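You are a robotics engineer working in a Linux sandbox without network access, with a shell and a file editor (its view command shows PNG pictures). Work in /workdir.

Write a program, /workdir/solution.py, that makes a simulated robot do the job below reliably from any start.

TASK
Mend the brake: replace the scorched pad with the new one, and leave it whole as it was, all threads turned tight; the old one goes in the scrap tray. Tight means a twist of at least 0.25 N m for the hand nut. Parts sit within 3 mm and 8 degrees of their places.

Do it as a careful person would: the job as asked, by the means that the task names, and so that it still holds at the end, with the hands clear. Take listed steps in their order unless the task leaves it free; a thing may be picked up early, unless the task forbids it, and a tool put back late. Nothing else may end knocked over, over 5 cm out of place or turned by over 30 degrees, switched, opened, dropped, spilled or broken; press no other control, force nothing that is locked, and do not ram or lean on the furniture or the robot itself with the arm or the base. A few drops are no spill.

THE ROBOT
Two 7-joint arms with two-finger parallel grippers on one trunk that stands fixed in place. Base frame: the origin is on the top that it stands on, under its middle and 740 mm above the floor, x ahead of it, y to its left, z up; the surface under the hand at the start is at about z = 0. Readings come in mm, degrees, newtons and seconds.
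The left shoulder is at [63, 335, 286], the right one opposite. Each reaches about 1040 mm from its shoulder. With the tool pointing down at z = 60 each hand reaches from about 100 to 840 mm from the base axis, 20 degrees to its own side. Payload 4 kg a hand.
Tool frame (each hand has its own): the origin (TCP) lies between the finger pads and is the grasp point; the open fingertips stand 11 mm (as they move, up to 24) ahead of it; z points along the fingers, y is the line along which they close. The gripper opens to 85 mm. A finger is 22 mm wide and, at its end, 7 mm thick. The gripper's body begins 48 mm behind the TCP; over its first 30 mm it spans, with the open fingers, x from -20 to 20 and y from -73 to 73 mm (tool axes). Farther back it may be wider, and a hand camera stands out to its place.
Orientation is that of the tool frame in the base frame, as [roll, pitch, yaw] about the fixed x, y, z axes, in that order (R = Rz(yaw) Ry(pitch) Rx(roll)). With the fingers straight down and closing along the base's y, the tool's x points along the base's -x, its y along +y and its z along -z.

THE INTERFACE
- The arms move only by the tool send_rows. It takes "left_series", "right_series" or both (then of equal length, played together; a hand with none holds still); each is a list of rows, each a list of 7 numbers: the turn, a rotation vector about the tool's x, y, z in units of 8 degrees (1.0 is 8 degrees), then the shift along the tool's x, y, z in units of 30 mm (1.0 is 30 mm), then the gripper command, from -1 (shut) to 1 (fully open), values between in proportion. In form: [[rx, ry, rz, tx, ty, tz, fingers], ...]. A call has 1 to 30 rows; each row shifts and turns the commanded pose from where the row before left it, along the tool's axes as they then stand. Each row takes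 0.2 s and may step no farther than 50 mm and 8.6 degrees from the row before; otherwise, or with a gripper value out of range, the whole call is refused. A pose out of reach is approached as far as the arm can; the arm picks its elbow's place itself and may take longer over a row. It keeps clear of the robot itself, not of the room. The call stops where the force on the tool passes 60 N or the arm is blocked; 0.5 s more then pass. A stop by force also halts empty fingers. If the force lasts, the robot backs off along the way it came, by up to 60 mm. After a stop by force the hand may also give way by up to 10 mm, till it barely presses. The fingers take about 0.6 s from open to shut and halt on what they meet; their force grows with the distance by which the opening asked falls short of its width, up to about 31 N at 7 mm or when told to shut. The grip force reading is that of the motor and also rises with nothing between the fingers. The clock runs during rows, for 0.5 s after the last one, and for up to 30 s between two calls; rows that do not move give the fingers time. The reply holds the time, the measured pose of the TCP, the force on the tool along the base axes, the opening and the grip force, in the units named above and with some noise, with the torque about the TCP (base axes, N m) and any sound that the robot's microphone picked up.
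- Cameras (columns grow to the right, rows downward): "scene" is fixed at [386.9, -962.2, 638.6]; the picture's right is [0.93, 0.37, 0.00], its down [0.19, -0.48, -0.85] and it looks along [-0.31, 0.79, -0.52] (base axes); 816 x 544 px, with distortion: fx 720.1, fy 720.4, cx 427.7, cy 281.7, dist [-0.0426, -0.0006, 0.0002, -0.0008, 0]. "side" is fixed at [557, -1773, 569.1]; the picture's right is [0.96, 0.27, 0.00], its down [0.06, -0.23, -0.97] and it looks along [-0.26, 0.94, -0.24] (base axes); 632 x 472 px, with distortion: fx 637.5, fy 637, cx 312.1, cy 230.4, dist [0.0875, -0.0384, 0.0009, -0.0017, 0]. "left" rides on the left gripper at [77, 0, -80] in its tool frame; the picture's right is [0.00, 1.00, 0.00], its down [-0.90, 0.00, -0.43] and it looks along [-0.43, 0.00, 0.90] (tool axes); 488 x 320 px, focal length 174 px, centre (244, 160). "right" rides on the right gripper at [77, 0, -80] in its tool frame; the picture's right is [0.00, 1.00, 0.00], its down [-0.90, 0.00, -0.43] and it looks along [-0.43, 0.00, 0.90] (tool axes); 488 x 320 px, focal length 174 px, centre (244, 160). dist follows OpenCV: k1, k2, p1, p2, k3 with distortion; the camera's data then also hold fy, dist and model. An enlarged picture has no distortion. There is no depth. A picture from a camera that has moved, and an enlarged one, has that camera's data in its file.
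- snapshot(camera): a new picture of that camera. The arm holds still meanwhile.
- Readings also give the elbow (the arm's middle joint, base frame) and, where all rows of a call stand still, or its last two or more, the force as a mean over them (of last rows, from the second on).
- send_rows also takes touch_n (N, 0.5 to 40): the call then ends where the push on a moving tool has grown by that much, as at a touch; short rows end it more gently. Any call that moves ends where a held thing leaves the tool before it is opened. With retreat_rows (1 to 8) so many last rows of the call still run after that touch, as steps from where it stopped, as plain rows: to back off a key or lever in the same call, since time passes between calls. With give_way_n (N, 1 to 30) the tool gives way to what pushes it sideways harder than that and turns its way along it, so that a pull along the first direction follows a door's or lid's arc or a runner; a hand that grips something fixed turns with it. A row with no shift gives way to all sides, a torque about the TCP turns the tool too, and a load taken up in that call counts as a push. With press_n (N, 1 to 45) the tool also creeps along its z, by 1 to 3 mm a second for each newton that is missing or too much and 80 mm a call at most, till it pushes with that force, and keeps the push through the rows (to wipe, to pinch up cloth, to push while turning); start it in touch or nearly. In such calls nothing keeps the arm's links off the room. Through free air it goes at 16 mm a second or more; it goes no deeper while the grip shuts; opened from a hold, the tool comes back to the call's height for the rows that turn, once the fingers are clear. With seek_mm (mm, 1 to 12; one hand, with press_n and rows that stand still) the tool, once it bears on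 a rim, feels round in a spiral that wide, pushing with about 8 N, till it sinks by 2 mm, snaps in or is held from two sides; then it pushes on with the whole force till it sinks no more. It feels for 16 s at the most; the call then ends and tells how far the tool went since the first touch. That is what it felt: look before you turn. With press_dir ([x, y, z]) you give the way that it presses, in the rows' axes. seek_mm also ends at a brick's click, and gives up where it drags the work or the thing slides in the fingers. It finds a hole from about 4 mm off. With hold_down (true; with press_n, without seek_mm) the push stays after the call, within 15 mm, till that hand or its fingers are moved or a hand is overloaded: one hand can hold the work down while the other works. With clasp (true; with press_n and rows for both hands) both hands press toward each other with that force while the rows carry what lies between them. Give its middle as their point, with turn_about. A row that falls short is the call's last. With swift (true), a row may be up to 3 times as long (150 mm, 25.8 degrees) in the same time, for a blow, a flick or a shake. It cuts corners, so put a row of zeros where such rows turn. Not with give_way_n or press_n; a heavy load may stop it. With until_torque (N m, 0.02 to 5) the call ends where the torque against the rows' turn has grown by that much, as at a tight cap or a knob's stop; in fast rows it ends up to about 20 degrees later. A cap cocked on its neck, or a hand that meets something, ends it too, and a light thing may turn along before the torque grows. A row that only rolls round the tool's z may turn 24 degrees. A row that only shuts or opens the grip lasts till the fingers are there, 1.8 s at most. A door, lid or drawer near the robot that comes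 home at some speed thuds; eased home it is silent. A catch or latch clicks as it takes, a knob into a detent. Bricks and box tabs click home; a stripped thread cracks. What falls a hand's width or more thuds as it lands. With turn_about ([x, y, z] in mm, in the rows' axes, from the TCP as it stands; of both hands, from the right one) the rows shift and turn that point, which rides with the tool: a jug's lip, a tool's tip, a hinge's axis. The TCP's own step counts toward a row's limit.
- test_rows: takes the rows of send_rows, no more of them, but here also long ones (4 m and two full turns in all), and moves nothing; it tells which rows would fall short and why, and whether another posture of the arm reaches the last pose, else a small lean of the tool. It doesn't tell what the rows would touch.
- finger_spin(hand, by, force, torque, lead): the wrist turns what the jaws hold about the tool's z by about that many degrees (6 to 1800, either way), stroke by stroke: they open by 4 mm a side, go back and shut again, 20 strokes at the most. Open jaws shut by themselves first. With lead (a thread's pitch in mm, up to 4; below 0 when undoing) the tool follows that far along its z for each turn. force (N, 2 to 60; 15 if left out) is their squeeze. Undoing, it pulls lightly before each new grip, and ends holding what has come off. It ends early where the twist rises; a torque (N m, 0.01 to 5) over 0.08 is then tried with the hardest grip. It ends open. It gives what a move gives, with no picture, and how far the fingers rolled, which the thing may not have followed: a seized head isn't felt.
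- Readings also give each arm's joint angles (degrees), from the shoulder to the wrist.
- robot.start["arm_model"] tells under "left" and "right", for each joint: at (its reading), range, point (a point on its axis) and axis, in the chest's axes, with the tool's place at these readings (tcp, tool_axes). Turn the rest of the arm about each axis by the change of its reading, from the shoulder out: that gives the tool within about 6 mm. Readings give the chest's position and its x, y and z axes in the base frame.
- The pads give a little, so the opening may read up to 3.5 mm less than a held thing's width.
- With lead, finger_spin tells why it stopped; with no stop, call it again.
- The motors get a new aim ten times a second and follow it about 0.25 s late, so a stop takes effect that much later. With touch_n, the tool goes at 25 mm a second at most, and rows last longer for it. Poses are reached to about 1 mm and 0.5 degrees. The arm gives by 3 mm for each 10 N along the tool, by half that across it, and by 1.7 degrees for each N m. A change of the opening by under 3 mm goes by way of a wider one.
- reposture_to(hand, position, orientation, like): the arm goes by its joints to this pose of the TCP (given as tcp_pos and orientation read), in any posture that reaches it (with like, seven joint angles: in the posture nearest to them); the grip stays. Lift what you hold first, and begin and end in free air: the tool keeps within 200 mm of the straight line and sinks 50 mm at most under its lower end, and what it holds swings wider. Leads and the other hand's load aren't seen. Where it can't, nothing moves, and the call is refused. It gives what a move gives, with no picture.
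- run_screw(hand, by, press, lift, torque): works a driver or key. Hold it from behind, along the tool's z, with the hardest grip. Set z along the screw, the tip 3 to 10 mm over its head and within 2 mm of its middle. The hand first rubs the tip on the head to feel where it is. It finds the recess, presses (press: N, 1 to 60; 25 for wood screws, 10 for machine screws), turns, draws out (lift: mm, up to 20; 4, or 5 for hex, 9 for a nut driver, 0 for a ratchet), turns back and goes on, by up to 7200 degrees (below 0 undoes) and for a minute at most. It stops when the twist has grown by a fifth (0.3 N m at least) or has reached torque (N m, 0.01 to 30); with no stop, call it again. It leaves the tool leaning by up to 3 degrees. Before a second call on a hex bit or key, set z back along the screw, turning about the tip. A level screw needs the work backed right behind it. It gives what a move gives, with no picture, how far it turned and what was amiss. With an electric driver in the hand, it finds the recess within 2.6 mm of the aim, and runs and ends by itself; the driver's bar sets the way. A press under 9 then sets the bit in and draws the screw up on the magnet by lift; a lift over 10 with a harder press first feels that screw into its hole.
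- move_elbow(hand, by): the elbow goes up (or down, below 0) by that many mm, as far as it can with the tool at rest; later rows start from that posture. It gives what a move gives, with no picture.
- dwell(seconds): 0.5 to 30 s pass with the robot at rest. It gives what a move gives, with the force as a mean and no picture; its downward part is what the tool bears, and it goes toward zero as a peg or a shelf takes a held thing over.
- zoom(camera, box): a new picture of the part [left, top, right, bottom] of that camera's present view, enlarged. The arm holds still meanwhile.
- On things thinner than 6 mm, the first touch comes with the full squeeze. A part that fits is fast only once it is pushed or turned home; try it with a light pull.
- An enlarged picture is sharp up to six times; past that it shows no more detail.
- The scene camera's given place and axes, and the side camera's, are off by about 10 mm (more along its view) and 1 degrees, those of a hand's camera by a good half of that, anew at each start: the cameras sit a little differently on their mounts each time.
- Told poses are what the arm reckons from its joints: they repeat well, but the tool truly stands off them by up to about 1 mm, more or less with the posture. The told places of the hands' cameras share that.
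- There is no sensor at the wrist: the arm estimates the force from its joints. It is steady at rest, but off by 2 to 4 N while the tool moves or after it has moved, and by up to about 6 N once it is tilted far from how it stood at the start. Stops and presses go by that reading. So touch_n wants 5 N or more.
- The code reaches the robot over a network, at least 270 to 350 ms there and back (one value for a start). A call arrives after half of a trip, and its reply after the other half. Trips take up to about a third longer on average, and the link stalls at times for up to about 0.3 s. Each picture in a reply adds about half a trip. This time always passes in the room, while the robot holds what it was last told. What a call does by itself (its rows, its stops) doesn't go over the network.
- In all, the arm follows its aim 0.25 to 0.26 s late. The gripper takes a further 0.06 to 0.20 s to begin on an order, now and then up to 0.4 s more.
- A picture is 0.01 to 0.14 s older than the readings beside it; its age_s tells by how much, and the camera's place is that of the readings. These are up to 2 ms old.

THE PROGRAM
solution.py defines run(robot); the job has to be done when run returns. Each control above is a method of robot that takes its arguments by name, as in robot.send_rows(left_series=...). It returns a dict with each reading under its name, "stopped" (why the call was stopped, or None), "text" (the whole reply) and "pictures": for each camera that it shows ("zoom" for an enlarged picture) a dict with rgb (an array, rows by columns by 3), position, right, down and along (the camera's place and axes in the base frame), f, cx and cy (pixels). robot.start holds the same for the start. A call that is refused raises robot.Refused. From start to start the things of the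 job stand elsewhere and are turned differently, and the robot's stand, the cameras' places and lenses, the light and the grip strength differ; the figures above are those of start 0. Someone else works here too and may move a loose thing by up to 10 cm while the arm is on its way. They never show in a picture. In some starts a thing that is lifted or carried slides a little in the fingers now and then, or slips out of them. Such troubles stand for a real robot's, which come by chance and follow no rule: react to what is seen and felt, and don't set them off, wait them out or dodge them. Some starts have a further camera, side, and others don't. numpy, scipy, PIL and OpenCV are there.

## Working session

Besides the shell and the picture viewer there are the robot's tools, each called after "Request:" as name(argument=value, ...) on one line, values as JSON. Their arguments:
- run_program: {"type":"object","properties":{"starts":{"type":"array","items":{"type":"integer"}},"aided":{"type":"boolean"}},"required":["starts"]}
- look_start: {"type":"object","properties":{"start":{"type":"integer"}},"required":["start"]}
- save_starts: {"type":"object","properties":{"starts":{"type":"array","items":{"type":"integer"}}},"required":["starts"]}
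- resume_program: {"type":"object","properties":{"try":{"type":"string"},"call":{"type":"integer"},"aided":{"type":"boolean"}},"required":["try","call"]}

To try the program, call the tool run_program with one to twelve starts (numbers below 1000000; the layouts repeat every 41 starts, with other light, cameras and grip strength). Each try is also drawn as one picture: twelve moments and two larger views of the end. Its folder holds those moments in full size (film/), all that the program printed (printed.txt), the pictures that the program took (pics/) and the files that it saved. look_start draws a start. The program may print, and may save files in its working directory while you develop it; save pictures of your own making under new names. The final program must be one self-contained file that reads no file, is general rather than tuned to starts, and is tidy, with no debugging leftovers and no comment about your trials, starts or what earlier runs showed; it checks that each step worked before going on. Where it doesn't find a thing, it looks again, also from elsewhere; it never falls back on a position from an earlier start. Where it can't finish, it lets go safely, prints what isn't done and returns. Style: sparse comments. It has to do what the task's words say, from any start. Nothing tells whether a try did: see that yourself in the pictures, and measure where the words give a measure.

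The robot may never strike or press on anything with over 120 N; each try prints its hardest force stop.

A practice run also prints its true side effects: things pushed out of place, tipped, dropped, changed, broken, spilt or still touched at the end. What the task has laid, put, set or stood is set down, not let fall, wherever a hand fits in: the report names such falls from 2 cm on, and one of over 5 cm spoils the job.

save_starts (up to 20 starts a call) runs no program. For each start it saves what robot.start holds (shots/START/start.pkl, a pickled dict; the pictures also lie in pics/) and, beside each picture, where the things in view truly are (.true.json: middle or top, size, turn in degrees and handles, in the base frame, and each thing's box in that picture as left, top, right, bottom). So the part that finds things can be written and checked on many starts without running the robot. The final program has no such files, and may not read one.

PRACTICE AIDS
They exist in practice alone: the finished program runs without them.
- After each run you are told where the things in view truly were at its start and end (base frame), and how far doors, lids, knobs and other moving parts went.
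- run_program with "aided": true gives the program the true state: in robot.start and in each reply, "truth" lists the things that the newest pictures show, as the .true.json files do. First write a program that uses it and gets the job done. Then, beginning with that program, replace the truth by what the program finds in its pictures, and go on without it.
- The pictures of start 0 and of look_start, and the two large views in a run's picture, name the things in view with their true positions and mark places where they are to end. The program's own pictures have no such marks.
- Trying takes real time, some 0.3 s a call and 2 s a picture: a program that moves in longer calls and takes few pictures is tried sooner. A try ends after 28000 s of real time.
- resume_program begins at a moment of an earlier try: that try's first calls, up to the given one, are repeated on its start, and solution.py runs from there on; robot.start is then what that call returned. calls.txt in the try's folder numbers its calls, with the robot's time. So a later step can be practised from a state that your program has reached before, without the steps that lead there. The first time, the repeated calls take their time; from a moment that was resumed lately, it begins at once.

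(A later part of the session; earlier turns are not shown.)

Request:
run_program(starts=[331,345,348,354,367,335,356,330,336,338,340,352], aided=true)

```text
start 331: the program ran to its end; ended at 558 s after 237 calls; force stops 0; side effects: none; picture: runs/043_start331/film.png
truly, at the start (base frame, mm): new pad middle [188.0, -91.0, 10.0], turned 75.0 degrees; pad middle [50.0, -106.0, 32.0], turned 90.0 degrees; pad middle [12.0, -128.0, 32.0], turned 90.0 degrees; pad middle [88.0, -172.0, 32.0], turned 90.0 degrees; pressure plate middle [50.0, -150.0, 52.0], turned 90.0 degrees; brake spring middle [50.0, -150.0, 73.0], turned 90.0 degrees; thrust collar middle [50.0, -150.0, 88.0], turned 90.0 degrees; hand nut middle [50.0, -150.0, 102.0], turned 90.0 degrees; scorched pad middle [88.0, -128.0, 32.0], turned 90.0 degrees; scrap tray top [167.0, 112.0, 4.0], turned 65.0 degrees
truly, at the end (base frame, mm): new pad middle [88.0, -128.0, 32.0], turned -26.0 degrees; pad middle [50.0, -106.0, 32.0], turned 90.0 degrees; pad middle [12.0, -128.0, 32.0], turned 90.0 degrees; pad middle [88.0, -172.0, 32.0], turned 90.0 degrees; pressure plate middle [50.0, -150.0, 52.0], turned 147.0 degrees; brake spring middle [50.0, -151.0, 73.0], turned 104.0 degrees; thrust collar middle [50.0, -150.0, 88.0], turned 93.0 degrees; hand nut middle [50.0, -150.0, 102.0], turned 141.0 degrees; scorched pad middle [177.0, 102.0, 14.0], turned -154.0 degrees; scrap tray top [167.0, 112.0, 4.0], turned 65.0 degrees; scrap tray middle [167.0, 112.0, 15.0], turned 65.0 degrees; leaflet middle [-207.0, -55.0, 133.0], turned 76.0 degrees
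[237] The brake is mended.

start 345: the program ran to its end; ended at 598 s after 257 calls; force stops 0; side effects: none; picture: runs/043_start345/film.png
truly, at the start (base frame, mm): new pad middle [234.0, -37.0, 10.0], turned 59.0 degrees; pad middle [100.0, -156.0, 32.0], turned 90.0 degrees; pressure plate middle [100.0, -200.0, 52.0], turned 90.0 degrees; brake spring middle [100.0, -200.0, 73.0], turned 90.0 degrees; thrust collar middle [100.0, -200.0, 88.0], turned 90.0 degrees; hand nut middle [100.0, -200.0, 102.0], turned 90.0 degrees; scorched pad middle [138.0, -178.0, 32.0], turned 90.0 degrees; scrap tray top [134.0, 35.0, 4.0], turned -103.0 degrees
truly, at the end (base frame, mm): new pad middle [138.0, -178.0, 32.0], turned 84.0 degrees; pad middle [100.0, -156.0, 32.0], turned 90.0 degrees; pressure plate middle [100.0, -200.0, 52.0], turned 42.0 degrees; brake spring middle [100.0, -200.0, 73.0], turned 90.0 degrees; thrust collar middle [100.0, -200.0, 88.0], turned 88.0 degrees; hand nut middle [100.0, -200.0, 102.0], turned 83.0 degrees; scorched pad middle [127.0, 35.0, 14.0], turned 49.0 degrees; scrap tray top [134.0, 35.0, 4.0], turned -103.0 degrees; scrap tray middle [134.0, 35.0, 15.0], turned -103.0 degrees; leaflet middle [-140.0, -295.0, 133.0], turned 85.0 degrees
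[257] The brake is mended.

start 348: the program ran to its end; ended at 596 s after 264 calls; force stops 0; side effects: none; picture: runs/043_start348/film.png
truly, at the start (base frame, mm): new pad middle [173.0, -124.0, 10.0], turned -169.0 degrees; pad middle [50.0, -106.0, 32.0], turned 90.0 degrees; pressure plate middle [50.0, -150.0, 52.0], turned 90.0 degrees; brake spring middle [50.0, -150.0, 73.0], turned 90.0 degrees; thrust collar middle [50.0, -150.0, 88.0], turned 90.0 degrees; hand nut middle [50.0, -150.0, 102.0], turned 90.0 degrees; scorched pad middle [88.0, -128.0, 32.0], turned 90.0 degrees; scrap tray top [156.0, 20.0, 4.0], turned -133.0 degrees
truly, at the end (base frame, mm): new pad middle [88.0, -128.0, 32.0], turned 50.0 degrees; pad middle [50.0, -106.0, 32.0], turned 90.0 degrees; pressure plate middle [50.0, -150.0, 52.0], turned 131.0 degrees; brake spring middle [50.0, -150.0, 73.0], turned 98.0 degrees; thrust collar middle [50.0, -150.0, 88.0], turned 80.0 degrees; hand nut middle [50.0, -150.0, 102.0], turned -179.0 degrees; scorched pad middle [154.0, 20.0, 14.0], turned 176.0 degrees; scrap tray top [156.0, 20.0, 4.0], turned -133.0 degrees; scrap tray middle [156.0, 20.0, 15.0], turned -133.0 degrees; leaflet middle [-207.0, -150.0, 133.0], turned 87.0 degrees
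[79] Setback: the hand nut slipped out of the fingers.
[139] Setback: the new pad is not where it should be.
[205] Setback: the hand nut is not where it should be.
[264] The brake is mended.

start 354: the program ran to its end; ended at 581 s after 250 calls; force stops 0; side effects: none; picture: runs/043_start354/film.png
truly, at the start (base frame, mm): new pad middle [185.0, 152.0, 10.0], turned -165.0 degrees; pad middle [50.0, -106.0, 32.0], turned 90.0 degrees; pad middle [50.0, -194.0, 32.0], turned 90.0 degrees; pad middle [88.0, -172.0, 32.0], turned 90.0 degrees; pressure plate middle [50.0, -150.0, 52.0], turned 90.0 degrees; brake spring middle [50.0, -150.0, 73.0], turned 90.0 degrees; thrust collar middle [50.0, -150.0, 88.0], turned 90.0 degrees; hand nut middle [50.0, -150.0, 102.0], turned 90.0 degrees; scorched pad middle [88.0, -128.0, 32.0], turned 90.0 degrees; scrap tray top [194.0, -12.0, 4.0], turned -149.0 degrees
truly, at the end (base frame, mm): new pad middle [88.0, -128.0, 32.0], turned 138.0 degrees; pad middle [50.0, -106.0, 32.0], turned 90.0 degrees; pad middle [50.0, -194.0, 32.0], turned 90.0 degrees; pad middle [88.0, -172.0, 32.0], turned 90.0 degrees; pressure plate middle [50.0, -150.0, 52.0], turned 149.0 degrees; brake spring middle [49.0, -150.0, 73.0], turned 91.0 degrees; thrust collar middle [50.0, -150.0, 88.0], turned 108.0 degrees; hand nut middle [50.0, -150.0, 102.0], turned 142.0 degrees; scorched pad middle [191.0, -14.0, 14.0], turned 146.0 degrees; scrap tray top [194.0, -12.0, 4.0], turned -149.0 degrees; scrap tray middle [194.0, -12.0, 15.0], turned -149.0 degrees
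[250] The brake is mended.

start 367: the program ran to its end; ended at 556 s after 238 calls; force stops 0; side effects: none; picture: runs/043_start367/film.png
truly, at the start (base frame, mm): new pad middle [155.0, -29.0, 10.0], turned -119.0 degrees; pad middle [50.0, -106.0, 32.0], turned 90.0 degrees; pad middle [50.0, -194.0, 32.0], turned 90.0 degrees; pad middle [88.0, -172.0, 32.0], turned 90.0 degrees; pressure plate middle [50.0, -150.0, 52.0], turned 90.0 degrees; brake spring middle [50.0, -150.0, 73.0], turned 90.0 degrees; thrust collar middle [50.0, -150.0, 88.0], turned 90.0 degrees; hand nut middle [50.0, -150.0, 102.0], turned 90.0 degrees; scorched pad middle [88.0, -128.0, 32.0], turned 90.0 degrees; scrap tray top [155.0, 98.0, 4.0], turned -39.0 degrees
truly, at the end (base frame, mm): new pad middle [88.0, -128.0, 32.0], turned 156.0 degrees; pad middle [50.0, -106.0, 32.0], turned 90.0 degrees; pad middle [50.0, -194.0, 32.0], turned 90.0 degrees; pad middle [88.0, -172.0, 32.0], turned 90.0 degrees; pressure plate middle [50.0, -150.0, 52.0], turned 165.0 degrees; brake spring middle [51.0, -150.0, 73.0], turned 92.0 degrees; thrust collar middle [50.0, -150.0, 88.0], turned 92.0 degrees; hand nut middle [50.0, -150.0, 102.0], turned 137.0 degrees; scorched pad middle [157.0, 92.0, 14.0], turned 116.0 degrees; scrap tray top [155.0, 98.0, 4.0], turned -39.0 degrees; scrap tray middle [155.0, 98.0, 15.0], turned -39.0 degrees; leaflet middle [-182.0, -12.0, 133.0], turned 91.0 degrees
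[238] The brake is mended.

start 335: the program ran to its end; ended at 554 s after 234 calls; force stops 0; side effects: none; picture: runs/043_start335/film.png
truly, at the start (base frame, mm): new pad middle [363.0, 327.0, 10.0], turned 89.0 degrees; pad middle [223.0, 240.0, 32.0], turned -135.0 degrees; pad middle [255.0, 272.0, 32.0], turned -135.0 degrees; pad middle [243.0, 314.0, 32.0], turned -135.0 degrees; pad middle [201.0, 325.0, 32.0], turned -135.0 degrees; pressure plate middle [212.0, 283.0, 52.0], turned -135.0 degrees; brake spring middle [212.0, 283.0, 73.0], turned -135.0 degrees; thrust collar middle [212.0, 283.0, 88.0], turned -135.0 degrees; hand nut middle [212.0, 283.0, 102.0], turned -135.0 degrees; leaflet middle [466.0, 93.0, 133.0], turned -148.0 degrees; scrap tray middle [131.0, 120.0, 15.0], turned 85.0 degrees
truly, at the end (base frame, mm): new pad middle [170.0, 294.0, 32.0], turned 168.0 degrees; pad middle [255.0, 272.0, 32.0], turned -135.0 degrees; pad middle [243.0, 314.0, 32.0], turned -135.0 degrees; pad middle [201.0, 325.0, 32.0], turned -135.0 degrees; pressure plate middle [212.0, 283.0, 52.0], turned -90.0 degrees; brake spring middle [212.0, 284.0, 73.0], turned -135.0 degrees; thrust collar middle [212.0, 283.0, 88.0], turned -135.0 degrees; hand nut middle [212.0, 283.0, 102.0], turned -69.0 degrees; scorched pad middle [133.0, 117.0, 14.0], turned -124.0 degrees; scrap tray top [131.0, 120.0, 4.0], turned 85.0 degrees; scrap tray middle [131.0, 120.0, 15.0], turned 85.0 degrees; leaflet middle [466.0, 93.0, 133.0], turned -148.0 degrees
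[234] The brake is mended.

start 356: the program ran to its end; ended at 585 s after 238 calls; force stops 0; side effects: none; picture: runs/043_start356/film.png
truly, at the start (base frame, mm): new pad middle [2.0, 123.0, 10.0], turned -84.0 degrees; pad middle [181.0, 252.0, 32.0], turned -135.0 degrees; pad middle [224.0, 240.0, 32.0], turned -135.0 degrees; pad middle [243.0, 314.0, 32.0], turned -135.0 degrees; pressure plate middle [212.0, 283.0, 52.0], turned -135.0 degrees; brake spring middle [212.0, 283.0, 73.0], turned -135.0 degrees; thrust collar middle [212.0, 283.0, 88.0], turned -135.0 degrees; hand nut middle [212.0, 283.0, 102.0], turned -135.0 degrees; scorched pad middle [170.0, 294.0, 32.0], turned -135.0 degrees; scrap tray top [112.0, 151.0, 4.0], turned 47.0 degrees; leaflet middle [488.0, 147.0, 133.0], turned -129.0 degrees; scrap tray middle [112.0, 151.0, 15.0], turned 47.0 degrees
truly, at the end (base frame, mm): new pad middle [170.0, 294.0, 32.0], turned -124.0 degrees; pad middle [181.0, 251.0, 32.0], turned -135.0 degrees; pressure plate middle [212.0, 283.0, 52.0], turned -75.0 degrees; brake spring middle [212.0, 283.0, 73.0], turned -134.0 degrees; thrust collar middle [213.0, 283.0, 88.0], turned -120.0 degrees; hand nut middle [212.0, 283.0, 102.0], turned -98.0 degrees; scorched pad middle [112.0, 148.0, 14.0], turned -139.0 degrees; scrap tray top [112.0, 151.0, 4.0], turned 47.0 degrees; scrap tray middle [112.0, 151.0, 15.0], turned 47.0 degrees; leaflet middle [488.0, 147.0, 133.0], turned -129.0 degrees
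[238] The brake is mended.

start 330: the program ran to its end; ended at 626 s after 262 calls; force stops 0; side effects: none; picture: runs/043_start330/film.png
truly, at the start (base frame, mm): new pad middle [183.0, -79.0, 10.0], turned -158.0 degrees; pad middle [188.0, 28.0, 32.0], turned -90.0 degrees; pad middle [188.0, 72.0, 32.0], turned -90.0 degrees; pad middle [150.0, 94.0, 32.0], turned -90.0 degrees; pad middle [112.0, 72.0, 32.0], turned -90.0 degrees; pressure plate middle [150.0, 50.0, 52.0], turned -90.0 degrees; brake spring middle [150.0, 50.0, 73.0], turned -90.0 degrees; thrust collar middle [150.0, 50.0, 88.0], turned -90.0 degrees; hand nut middle [150.0, 50.0, 102.0], turned -90.0 degrees; scrap tray top [210.0, -250.0, 4.0], turned -90.0 degrees; leaflet middle [476.0, -12.0, 133.0], turned -102.0 degrees; scrap tray middle [210.0, -250.0, 15.0], turned -90.0 degrees
truly, at the end (base frame, mm): new pad middle [111.0, 28.0, 32.0], turned -174.0 degrees; pad middle [150.0, 6.0, 32.0], turned -90.0 degrees; pad middle [188.0, 28.0, 32.0], turned -90.0 degrees; pad middle [188.0, 72.0, 32.0], turned -90.0 degrees; pad middle [150.0, 94.0, 32.0], turned -90.0 degrees; pad middle [112.0, 72.0, 32.0], turned -90.0 degrees; pressure plate middle [150.0, 50.0, 52.0], turned 30.0 degrees; brake spring middle [150.0, 50.0, 73.0], turned -102.0 degrees; thrust collar middle [150.0, 50.0, 88.0], turned -87.0 degrees; hand nut middle [150.0, 50.0, 102.0], turned -36.0 degrees; scorched pad middle [218.0, -248.0, 14.0], turned -118.0 degrees; scrap tray top [210.0, -250.0, 4.0], turned -90.0 degrees; scrap tray middle [210.0, -250.0, 15.0], turned -90.0 degrees; leaflet middle [476.0, -12.0, 133.0], turned -102.0 degrees
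[176] Setback: the brake spring does not go into its place.
[180] Setback: the brake spring does not come to rest there.
[262] The brake is mended.

start 336: the program ran to its end; ended at 700 s after 308 calls; force stops 0; side effects: none; picture: runs/043_start336/film.png
truly, at the start (base frame, mm): new pad middle [3.0, -109.0, 10.0], turned 116.0 degrees; pad middle [150.0, 6.0, 32.0], turned -90.0 degrees; pad middle [150.0, 94.0, 32.0], turned -90.0 degrees; pad middle [112.0, 72.0, 32.0], turned -90.0 degrees; pressure plate middle [150.0, 50.0, 52.0], turned -90.0 degrees; brake spring middle [150.0, 50.0, 73.0], turned -90.0 degrees; thrust collar middle [150.0, 50.0, 88.0], turned -90.0 degrees; hand nut middle [150.0, 50.0, 102.0], turned -90.0 degrees; scorched pad middle [112.0, 28.0, 32.0], turned -90.0 degrees; scrap tray top [113.0, -116.0, 4.0], turned -173.0 degrees; leaflet middle [490.0, 19.0, 133.0], turned -85.0 degrees; scrap tray middle [113.0, -116.0, 15.0], turned -173.0 degrees
truly, at the end (base frame, mm): new pad middle [112.0, 28.0, 32.0], turned -98.0 degrees; pad middle [150.0, 6.0, 32.0], turned -90.0 degrees; pad middle [150.0, 94.0, 32.0], turned -90.0 degrees; pad middle [112.0, 72.0, 32.0], turned -90.0 degrees; pressure plate middle [150.0, 50.0, 52.0], turned -58.0 degrees; brake spring middle [150.0, 51.0, 73.0], turned -23.0 degrees; thrust collar middle [150.0, 50.0, 88.0], turned -87.0 degrees; hand nut middle [150.0, 50.0, 102.0], turned -87.0 degrees; scorched pad middle [118.0, -116.0, 14.0], turned -42.0 degrees; scrap tray top [113.0, -116.0, 4.0], turned -173.0 degrees; scrap tray middle [113.0, -116.0, 15.0], turned -173.0 degrees; leaflet middle [490.0, 19.0, 133.0], turned -85.0 degrees
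[173] Setback: the pressure plate slipped out of the fingers.
[205] Setback: the brake spring slipped out of the fingers.
[308] The brake is mended.

start 338: the program ran to its end; ended at 574 s after 236 calls; force stops 0; side effects: none; picture: runs/043_start338/film.png
truly, at the start (base frame, mm): new pad middle [30.0, -153.0, 10.0], turned 12.0 degrees; pad middle [188.0, -172.0, 32.0], turned -90.0 degrees; pad middle [188.0, -128.0, 32.0], turned -90.0 degrees; pad middle [150.0, -106.0, 32.0], turned -90.0 degrees; pad middle [112.0, -128.0, 32.0], turned -90.0 degrees; pressure plate middle [150.0, -150.0, 52.0], turned -90.0 degrees; brake spring middle [150.0, -150.0, 73.0], turned -90.0 degrees; thrust collar middle [150.0, -150.0, 88.0], turned -90.0 degrees; hand nut middle [150.0, -150.0, 102.0], turned -90.0 degrees; scrap tray top [210.0, -450.0, 4.0], turned -90.0 degrees; leaflet middle [405.0, -279.0, 133.0], turned -86.0 degrees; scrap tray middle [210.0, -450.0, 15.0], turned -90.0 degrees
truly, at the end (base frame, mm): new pad middle [112.0, -172.0, 32.0], turned 1.0 degrees; pad middle [150.0, -194.0, 32.0], turned -90.0 degrees; pad middle [188.0, -172.0, 32.0], turned -90.0 degrees; pad middle [188.0, -128.0, 32.0], turned -90.0 degrees; pad middle [150.0, -106.0, 32.0], turned -90.0 degrees; pad middle [112.0, -128.0, 32.0], turned -90.0 degrees; pressure plate middle [150.0, -150.0, 52.0], turned -61.0 degrees; brake spring middle [150.0, -150.0, 73.0], turned -91.0 degrees; thrust collar middle [150.0, -150.0, 88.0], turned -92.0 degrees; hand nut middle [150.0, -150.0, 102.0], turned -44.0 degrees; scorched pad middle [213.0, -446.0, 14.0], turned -34.0 degrees; scrap tray top [210.0, -450.0, 4.0], turned -90.0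 degrees; leaflet middle [405.0, -279.0, 133.0], turned -86.0 degrees; scrap tray middle [210.0, -450.0, 15.0], turned -90.0 degrees
[236] The brake is mended.

start 340: the program ran to its end; ended at 644 s after 252 calls; force stops 0; side effects: none; picture: runs/043_start340/film.png
truly, at the start (base frame, mm): new pad middle [227.0, 22.0, 10.0], turned -146.0 degrees; pad middle [150.0, 106.0, 32.0], turned -90.0 degrees; pad middle [150.0, 194.0, 32.0], turned -90.0 degrees; pad middle [112.0, 172.0, 32.0], turned -90.0 degrees; pressure plate middle [150.0, 150.0, 52.0], turned -90.0 degrees; brake spring middle [150.0, 150.0, 73.0], turned -90.0 degrees; thrust collar middle [150.0, 150.0, 88.0], turned -90.0 degrees; hand nut middle [150.0, 150.0, 102.0], turned -90.0 degrees; scorched pad middle [112.0, 128.0, 32.0], turned -90.0 degrees; scrap tray top [210.0, -150.0, 4.0], turned -90.0 degrees; leaflet middle [476.0, 195.0, 133.0], turned -77.0 degrees; scrap tray middle [210.0, -150.0, 15.0], turned -90.0 degrees
truly, at the end (base frame, mm): new pad middle [112.0, 128.0, 32.0], turned -124.0 degrees; pad middle [150.0, 106.0, 32.0], turned -88.0 degrees; pad middle [188.0, 128.0, 32.0], turned -90.0 degrees; pad middle [150.0, 194.0, 32.0], turned -90.0 degrees; pad middle [112.0, 172.0, 32.0], turned -90.0 degrees; pressure plate middle [150.0, 150.0, 52.0], turned -2.0 degrees; brake spring middle [149.0, 150.0, 73.0], turned -150.0 degrees; thrust collar middle [150.0, 150.0, 88.0], turned -88.0 degrees; hand nut middle [150.0, 150.0, 102.0], turned -44.0 degrees; scorched pad middle [212.0, -148.0, 14.0], turned -124.0 degrees; scrap tray top [210.0, -150.0, 4.0], turned -90.0 degrees; scrap tray middle [210.0, -150.0, 15.0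], turned -90.0 degrees; leaflet middle [476.0, 195.0, 133.0], turned -77.0 degrees
[252] The brake is mended.

start 352: the program ran to its end; ended at 746 s after 382 calls; force stops 0; side effects: none; picture: runs/043_start352/film.png
truly, at the start (base frame, mm): new pad middle [244.0, -306.0, 10.0], turned -99.0 degrees; pad middle [172.0, -243.0, 32.0], turned -45.0 degrees; pad middle [110.0, -181.0, 32.0], turned -45.0 degrees; pad middle [99.0, -224.0, 32.0], turned -45.0 degrees; pressure plate middle [141.0, -212.0, 52.0], turned -45.0 degrees; brake spring middle [141.0, -212.0, 73.0], turned -45.0 degrees; thrust collar middle [141.0, -212.0, 88.0], turned -45.0 degrees; hand nut middle [141.0, -212.0, 102.0], turned -45.0 degrees; scorched pad middle [130.0, -255.0, 32.0], turned -45.0 degrees; scrap tray top [240.0, -459.0, 4.0], turned 130.0 degrees; leaflet middle [388.0, -108.0, 133.0], turned -42.0 degrees; scrap tray middle [240.0, -459.0, 15.0], turned 130.0 degrees
truly, at the end (base frame, mm): new pad middle [130.0, -255.0, 32.0], turned -88.0 degrees; pad middle [173.0, -243.0, 32.0], turned -45.0 degrees; pad middle [110.0, -181.0, 32.0], turned -45.0 degrees; pad middle [99.0, -223.0, 32.0], turned -45.0 degrees; pressure plate middle [141.0, -212.0, 52.0], turned 23.0 degrees; brake spring middle [142.0, -213.0, 73.0], turned -105.0 degrees; thrust collar middle [141.0, -212.0, 88.0], turned -48.0 degrees; hand nut middle [141.0, -212.0, 102.0], turned -6.0 degrees; scorched pad middle [242.0, -458.0, 14.0], turned -42.0 degrees; scrap tray top [240.0, -459.0, 4.0], turned 130.0 degrees; scrap tray middle [240.0, -459.0, 15.0], turned 130.0 degrees; leaflet middle [388.0, -108.0, 133.0], turned -42.0 degrees
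[129] Setback: the pressure plate is out of reach.
[174] Setback: the left arm finds no way there.
[219] Setback: the left arm was stopped: stopped in row 13 (left hand): the arm was blocked; the commanded pose is now the measured one.
[306] Setback: the thrust collar slipped out of the fingers.
[382] The brake is mended.
```

```bash
cd /workdir; pgrep -fa kin.py | wc -l; cat dev/kin2.txt | sed 's/array//g; s/np.int64//; s/  */ /g' | cut -c1-250; grep -h "room \[" runs/043_*/log.txt | sed 's/.*reach//'
```

```text
3
((90, -200, 50), 530) put in the new pad ['the right arm finds no way there.'] {'brake': ([ 50., 200., 90.]), 'tray': ([-10., 500., 90.]), 'pad': ([-99., 315., 10.]), 'k': (5)}
((90, 200, 50), 628) centre on the nut ['the left arm finds no way there.'] {'brake': ([ 50., -200., 90.]), 'tray': ([156., 50., 188.]), 'pad': ([ 29., -535., 10.]), 'k': (5)}
 [587.5 487.9 586.5 232.5]
 [546.3 423.7 585.6 225. ]
 [604.9 479.6 591.7 234.8]
 [588.1 476.1 585.9 228.5]
 [592.5 385.1 593.1 232.9]
 [592.  489.6 591.7 234.2]
 [594.8 373.3 583.7 231. ]
 [544.5 391.8 587.5 225. ]
 [587.5 390.2 536.4 228.6]
 [544.5 456.7 591.6 231. ]
 [608.6 431.8 582.4 231.9]
 [546.7 354.4 585.3 231. ]
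```

```bash
cd /workdir; dev/L 043_start352 96 112 190 | grep -v "test:" ; echo ...; dev/L 043_start352 113 232 200 | awk '/test:/{t++; last=$0; next} {if(t){print "   ("t" tests short; last: " substr(last,1,60) " ..." substr(last,index(last,"(row"),70) ")"; t=0} print}' | cut -c1-190
```

```text
[96 242] send l 3 [61.2, -102.3, 62.4] [179.9 -0.1 -44.8] F [2.8, -2.3, 1.4] w 54.50 
[97 242] shifted thrust collar [ 61.3 -101.6 5. ] 20 -> [ 60.8 -101.8 5. ] tilt 0/0 met 0.66 1.00 true ([61.0, -102.0, 5.0], 0, -152.0)
[97 242] STEP take_off brake spring
[99 246] send l 7 [142.1, -211.7, 145.2] [-180. 0.2 -44.8] F [2.2, -0.6, 2.1] w 50.50 
[100 249] send l 14 {'touch_n': 8.0} [142.0, -212.0, 89.0] [-180. 0. -44.8] F [-0.5, -0.1, 1.5] w 50.50 
[100 249] felt 89.64 -0.64 None None
[101 251] send l 1 [141.8, -212.0, 89.3] [-180. 0. -44.8] F [-0.4, 0.6, 2.4] w 33.10 
[101 251] HOLD left brake spring [-0.1 0. 16.3] -0.00 33.10
[102 254] send l 12 {'touch_n': 22} [142.0, -212.0, 146.1] [-180. -0.1 -44.8] F [1.7, 0.1, 1.8] w 33.10 
[104 260] send l 15 [192.2, -351.9, 64.2] [180. -0.1 -74.7] F [-0.1, 0.2, -0.3] w 33.10 
[105 263] send l 13 {'touch_n': 7} [192.1, -352.5, 28.8] [180. -0.1 -74.7] F [-0.4, 0.9, 2.3] w 33.10 ["stopped in row 12 (left hand): touch
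[105 263] felt 12.30 16.50 brake spring [ 192.1 -352.4 12.5]
[106 265] send l 1 [192.1, -352.5, 28.7] [180. -0.1 -74.8] F [-0.3, 0.6, 3.1] w 50.50 
[107 266] send l 3 [191.1, -352.4, 64.2] [180. -0.1 -74.8] F [1.7, -1.2, 2.6] w 50.50 
[108 266] shifted brake spring [ 192.1 -352.4 10. ] 20 -> [ 191.8 -351.3 10. ] tilt 0/0 met 0.65 1.00 true ([192.0, -352.0, 10.0], 0, -75.0)
[108 266] STEP take_off pressure plate
...
   (5 tests short; last: [117 266] test: left hand would fall short: row 4, 5, 6, 7,  ...(row 4: the arm would meet the other arm; short by 11.0 mm an)
[118 274] send l 16 [187.3, -328.9, 145.5] [-179.9 -0.2 -74.7] F [-0.1, -0.8, 2.4] w 53.60 ['left hand out of reach, approached as far as the arm can: row 5 (row 5: the arm would meet the ot
[120 276] send r 2 [-103.4, -781.1, 304.8] [-180. -0.1 110.1] F [0.2, 0.4, 0.3] w 85.30 
   (9 tests short; last: [129 276] test: left hand would fall short: row 2, 3, 4, 5,  ...(row 2: the arm would meet the other arm; short by 35.0 mm and 0.0 )
[129 276] PRINT Setback: the pressure plate is out of reach.
   (23 tests short; last: [152 276] test: left hand would fall short: row 1 (row 1: th ...(row 1: the arm would meet the other arm; short by 22.0 mm and 0.0 deg)
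[152 276] SWUNG 7 of 30 [ 344.1 -121. 331.1 -110.3 2.6]
   (7 tests short; last: [159 276] test: left hand would fall short: row 1 (row 1: th ...(row 1: the arm would meet the other arm; short by 9.0 mm and 0.0 degr)
[161 308] send l 30 [186.9, -329.4, 148.5] [180. -0.1 -74.8] F [1.3, -1.7, 1.5] w 53.60 ['left hand out of reach, approached as far as the arm can: row 1 (row 1: the arm would meet the other
   (1 tests short; last: [162 308] test: left hand would fall short: row 1 (row 1: th ...(row 1: the arm would meet the other arm; short by 25.0 mm and 0.0 deg)
[162 308] SWUNG 2 of 29 [368.4 -37.6 305. -45.6 0. ]
   (11 tests short; last: [173 308] test: left hand would fall short: row 1 (row 1: th ...(row 1: the arm would meet the other arm; short by 5.0 mm and 0.0 degr)
[174 315] send l 26 [186.9, -329.2, 148.2] [180. -0.1 -74.7] F [1.5, -2.8, 1.3] w 53.60 ['left hand out of reach, approached as far as the arm can: row 1 (row 1: the arm would meet the other
[174 315] PRINT Setback: the left arm finds no way there.
   (25 tests short; last: [199 315] test: left hand would fall short: row 1 (row 1: th ...(row 1: the arm would meet the other arm; short by 25.0 mm and 0.0 deg)
[199 315] SWUNG 7 of 30 [ 344. -121.2 331.1 -110.3 2.5]
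   (7 tests short; last: [206 315] test: left hand would fall short: row 1 (row 1: th ...(row 1: the arm would meet the other arm; short by 12.0 mm and 0.0 deg)
[208 342] send l 30 [186.9, -329.2, 148.2] [180. -0.1 -74.7] F [1.1, -1.2, 1.8] w 53.60 ['left hand out of reach, approached as far as the arm can: row 1 (row 1: the arm would meet the other
   (2 tests short; last: [210 342] test: left hand would fall short: row 1 (row 1: th ...(row 1: the arm would meet the other arm; short by 25.0 mm and 0.0 deg)
[210 342] SWUNG 2 of 29 [368.4 -37.6 305. -45.6 0. ]
   (4 tests short; last: [214 342] test: left hand would fall short: row 1, 2, 3, 4,  ...(row 1: the arm would meet the other arm; short by 28.0 mm and 0.0 deg)
[216 353] send l 19 [293.3, -83.4, 364.7] [-179.9 -1.5 -62.6] F [0.3, 0.0, 0.7] w 53.60 EL 195 -96 300 ['the left upper arm leant on something, up to 30 N', 'stops so far: 1', 'stopped in ro
[217 354] send l 2 [294.2, -101.2, 344.9] [-179.8 -0.7 -62.3] F [-0.4, -1.4, 2.4] w 53.60 EL 201 -79 295 ['the left upper arm leant on something, up to 13 N', 'stops so far: 1']
[218 356] send l 3 [289.5, -126.3, 323.8] [-179.8 -0.7 -63.6] F [0.2, -1.9, 1.3] w 53.60 EL 190 -63 288 ['stops so far: 1']
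[219 358] send l 3 [281.5, -152.5, 301.1] [-179.8 -0.5 -65. ] F [0.5, -0.9, 1.7] w 53.60 EL 176 -44 280 ['stops so far: 1']
[219 358] PRINT Setback: the left arm was stopped: stopped in row 13 (left hand): the arm was blocked; 
[220 362] move l 0 {'by': 300} [281.5, -152.3, 301.6] [-179.8 -0.6 -65. ] F [-0.4, -0.8, 1.1] w 53.60 ['left hand out of reach, approached as far as the arm can: row 1', 'stops so far: 1']
[222 364] send l 3 [223.0, -130.8, 299.3] [-179.9 0.1 -59.7] F [-0.1, -1.2, 0.6] w 53.60 ['stops so far: 1']
[223 364] vote 1 []
[225 367] send l 8 [62.8, -132.0, 190.0] [179.9 0.4 -89.8] F [1.9, 1.6, 0.9] w 53.60 ['stops so far: 1']
[228 372] send l 16 [61.8, -92.1, 190.2] [-179.7 0. 30.4] F [0.3, -0.8, 1.6] w 53.60 ['stops so far: 1']
[229 372] tumbled pressure plate 9911 -> 9 [ 141.2 -212.5 53.4] tilt 0/0 [ 141.2 -212.5 53.4] tilt 0/0 met 0.64 1.00 0.69 0.98 0.64 1.00 0.70 0.99 true ([141.0, -212.0, 53.0], 0, -45.0)
[231 381] send l 6 [143.2, -211.6, 148.0] [-179.6 0. 30.2] F [-0.5, -1.1, 1.3] w 53.60 ['stops so far: 1']
[232 386] send l 20 {'touch_n': 8.0} [142.4, -211.2, 72.5] [-179.7 0. 30.2] F [-1.9, -1.3, 1.3] w 53.60 ['stops so far: 1']
[232 386] felt 72.31 0.19 None None
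```

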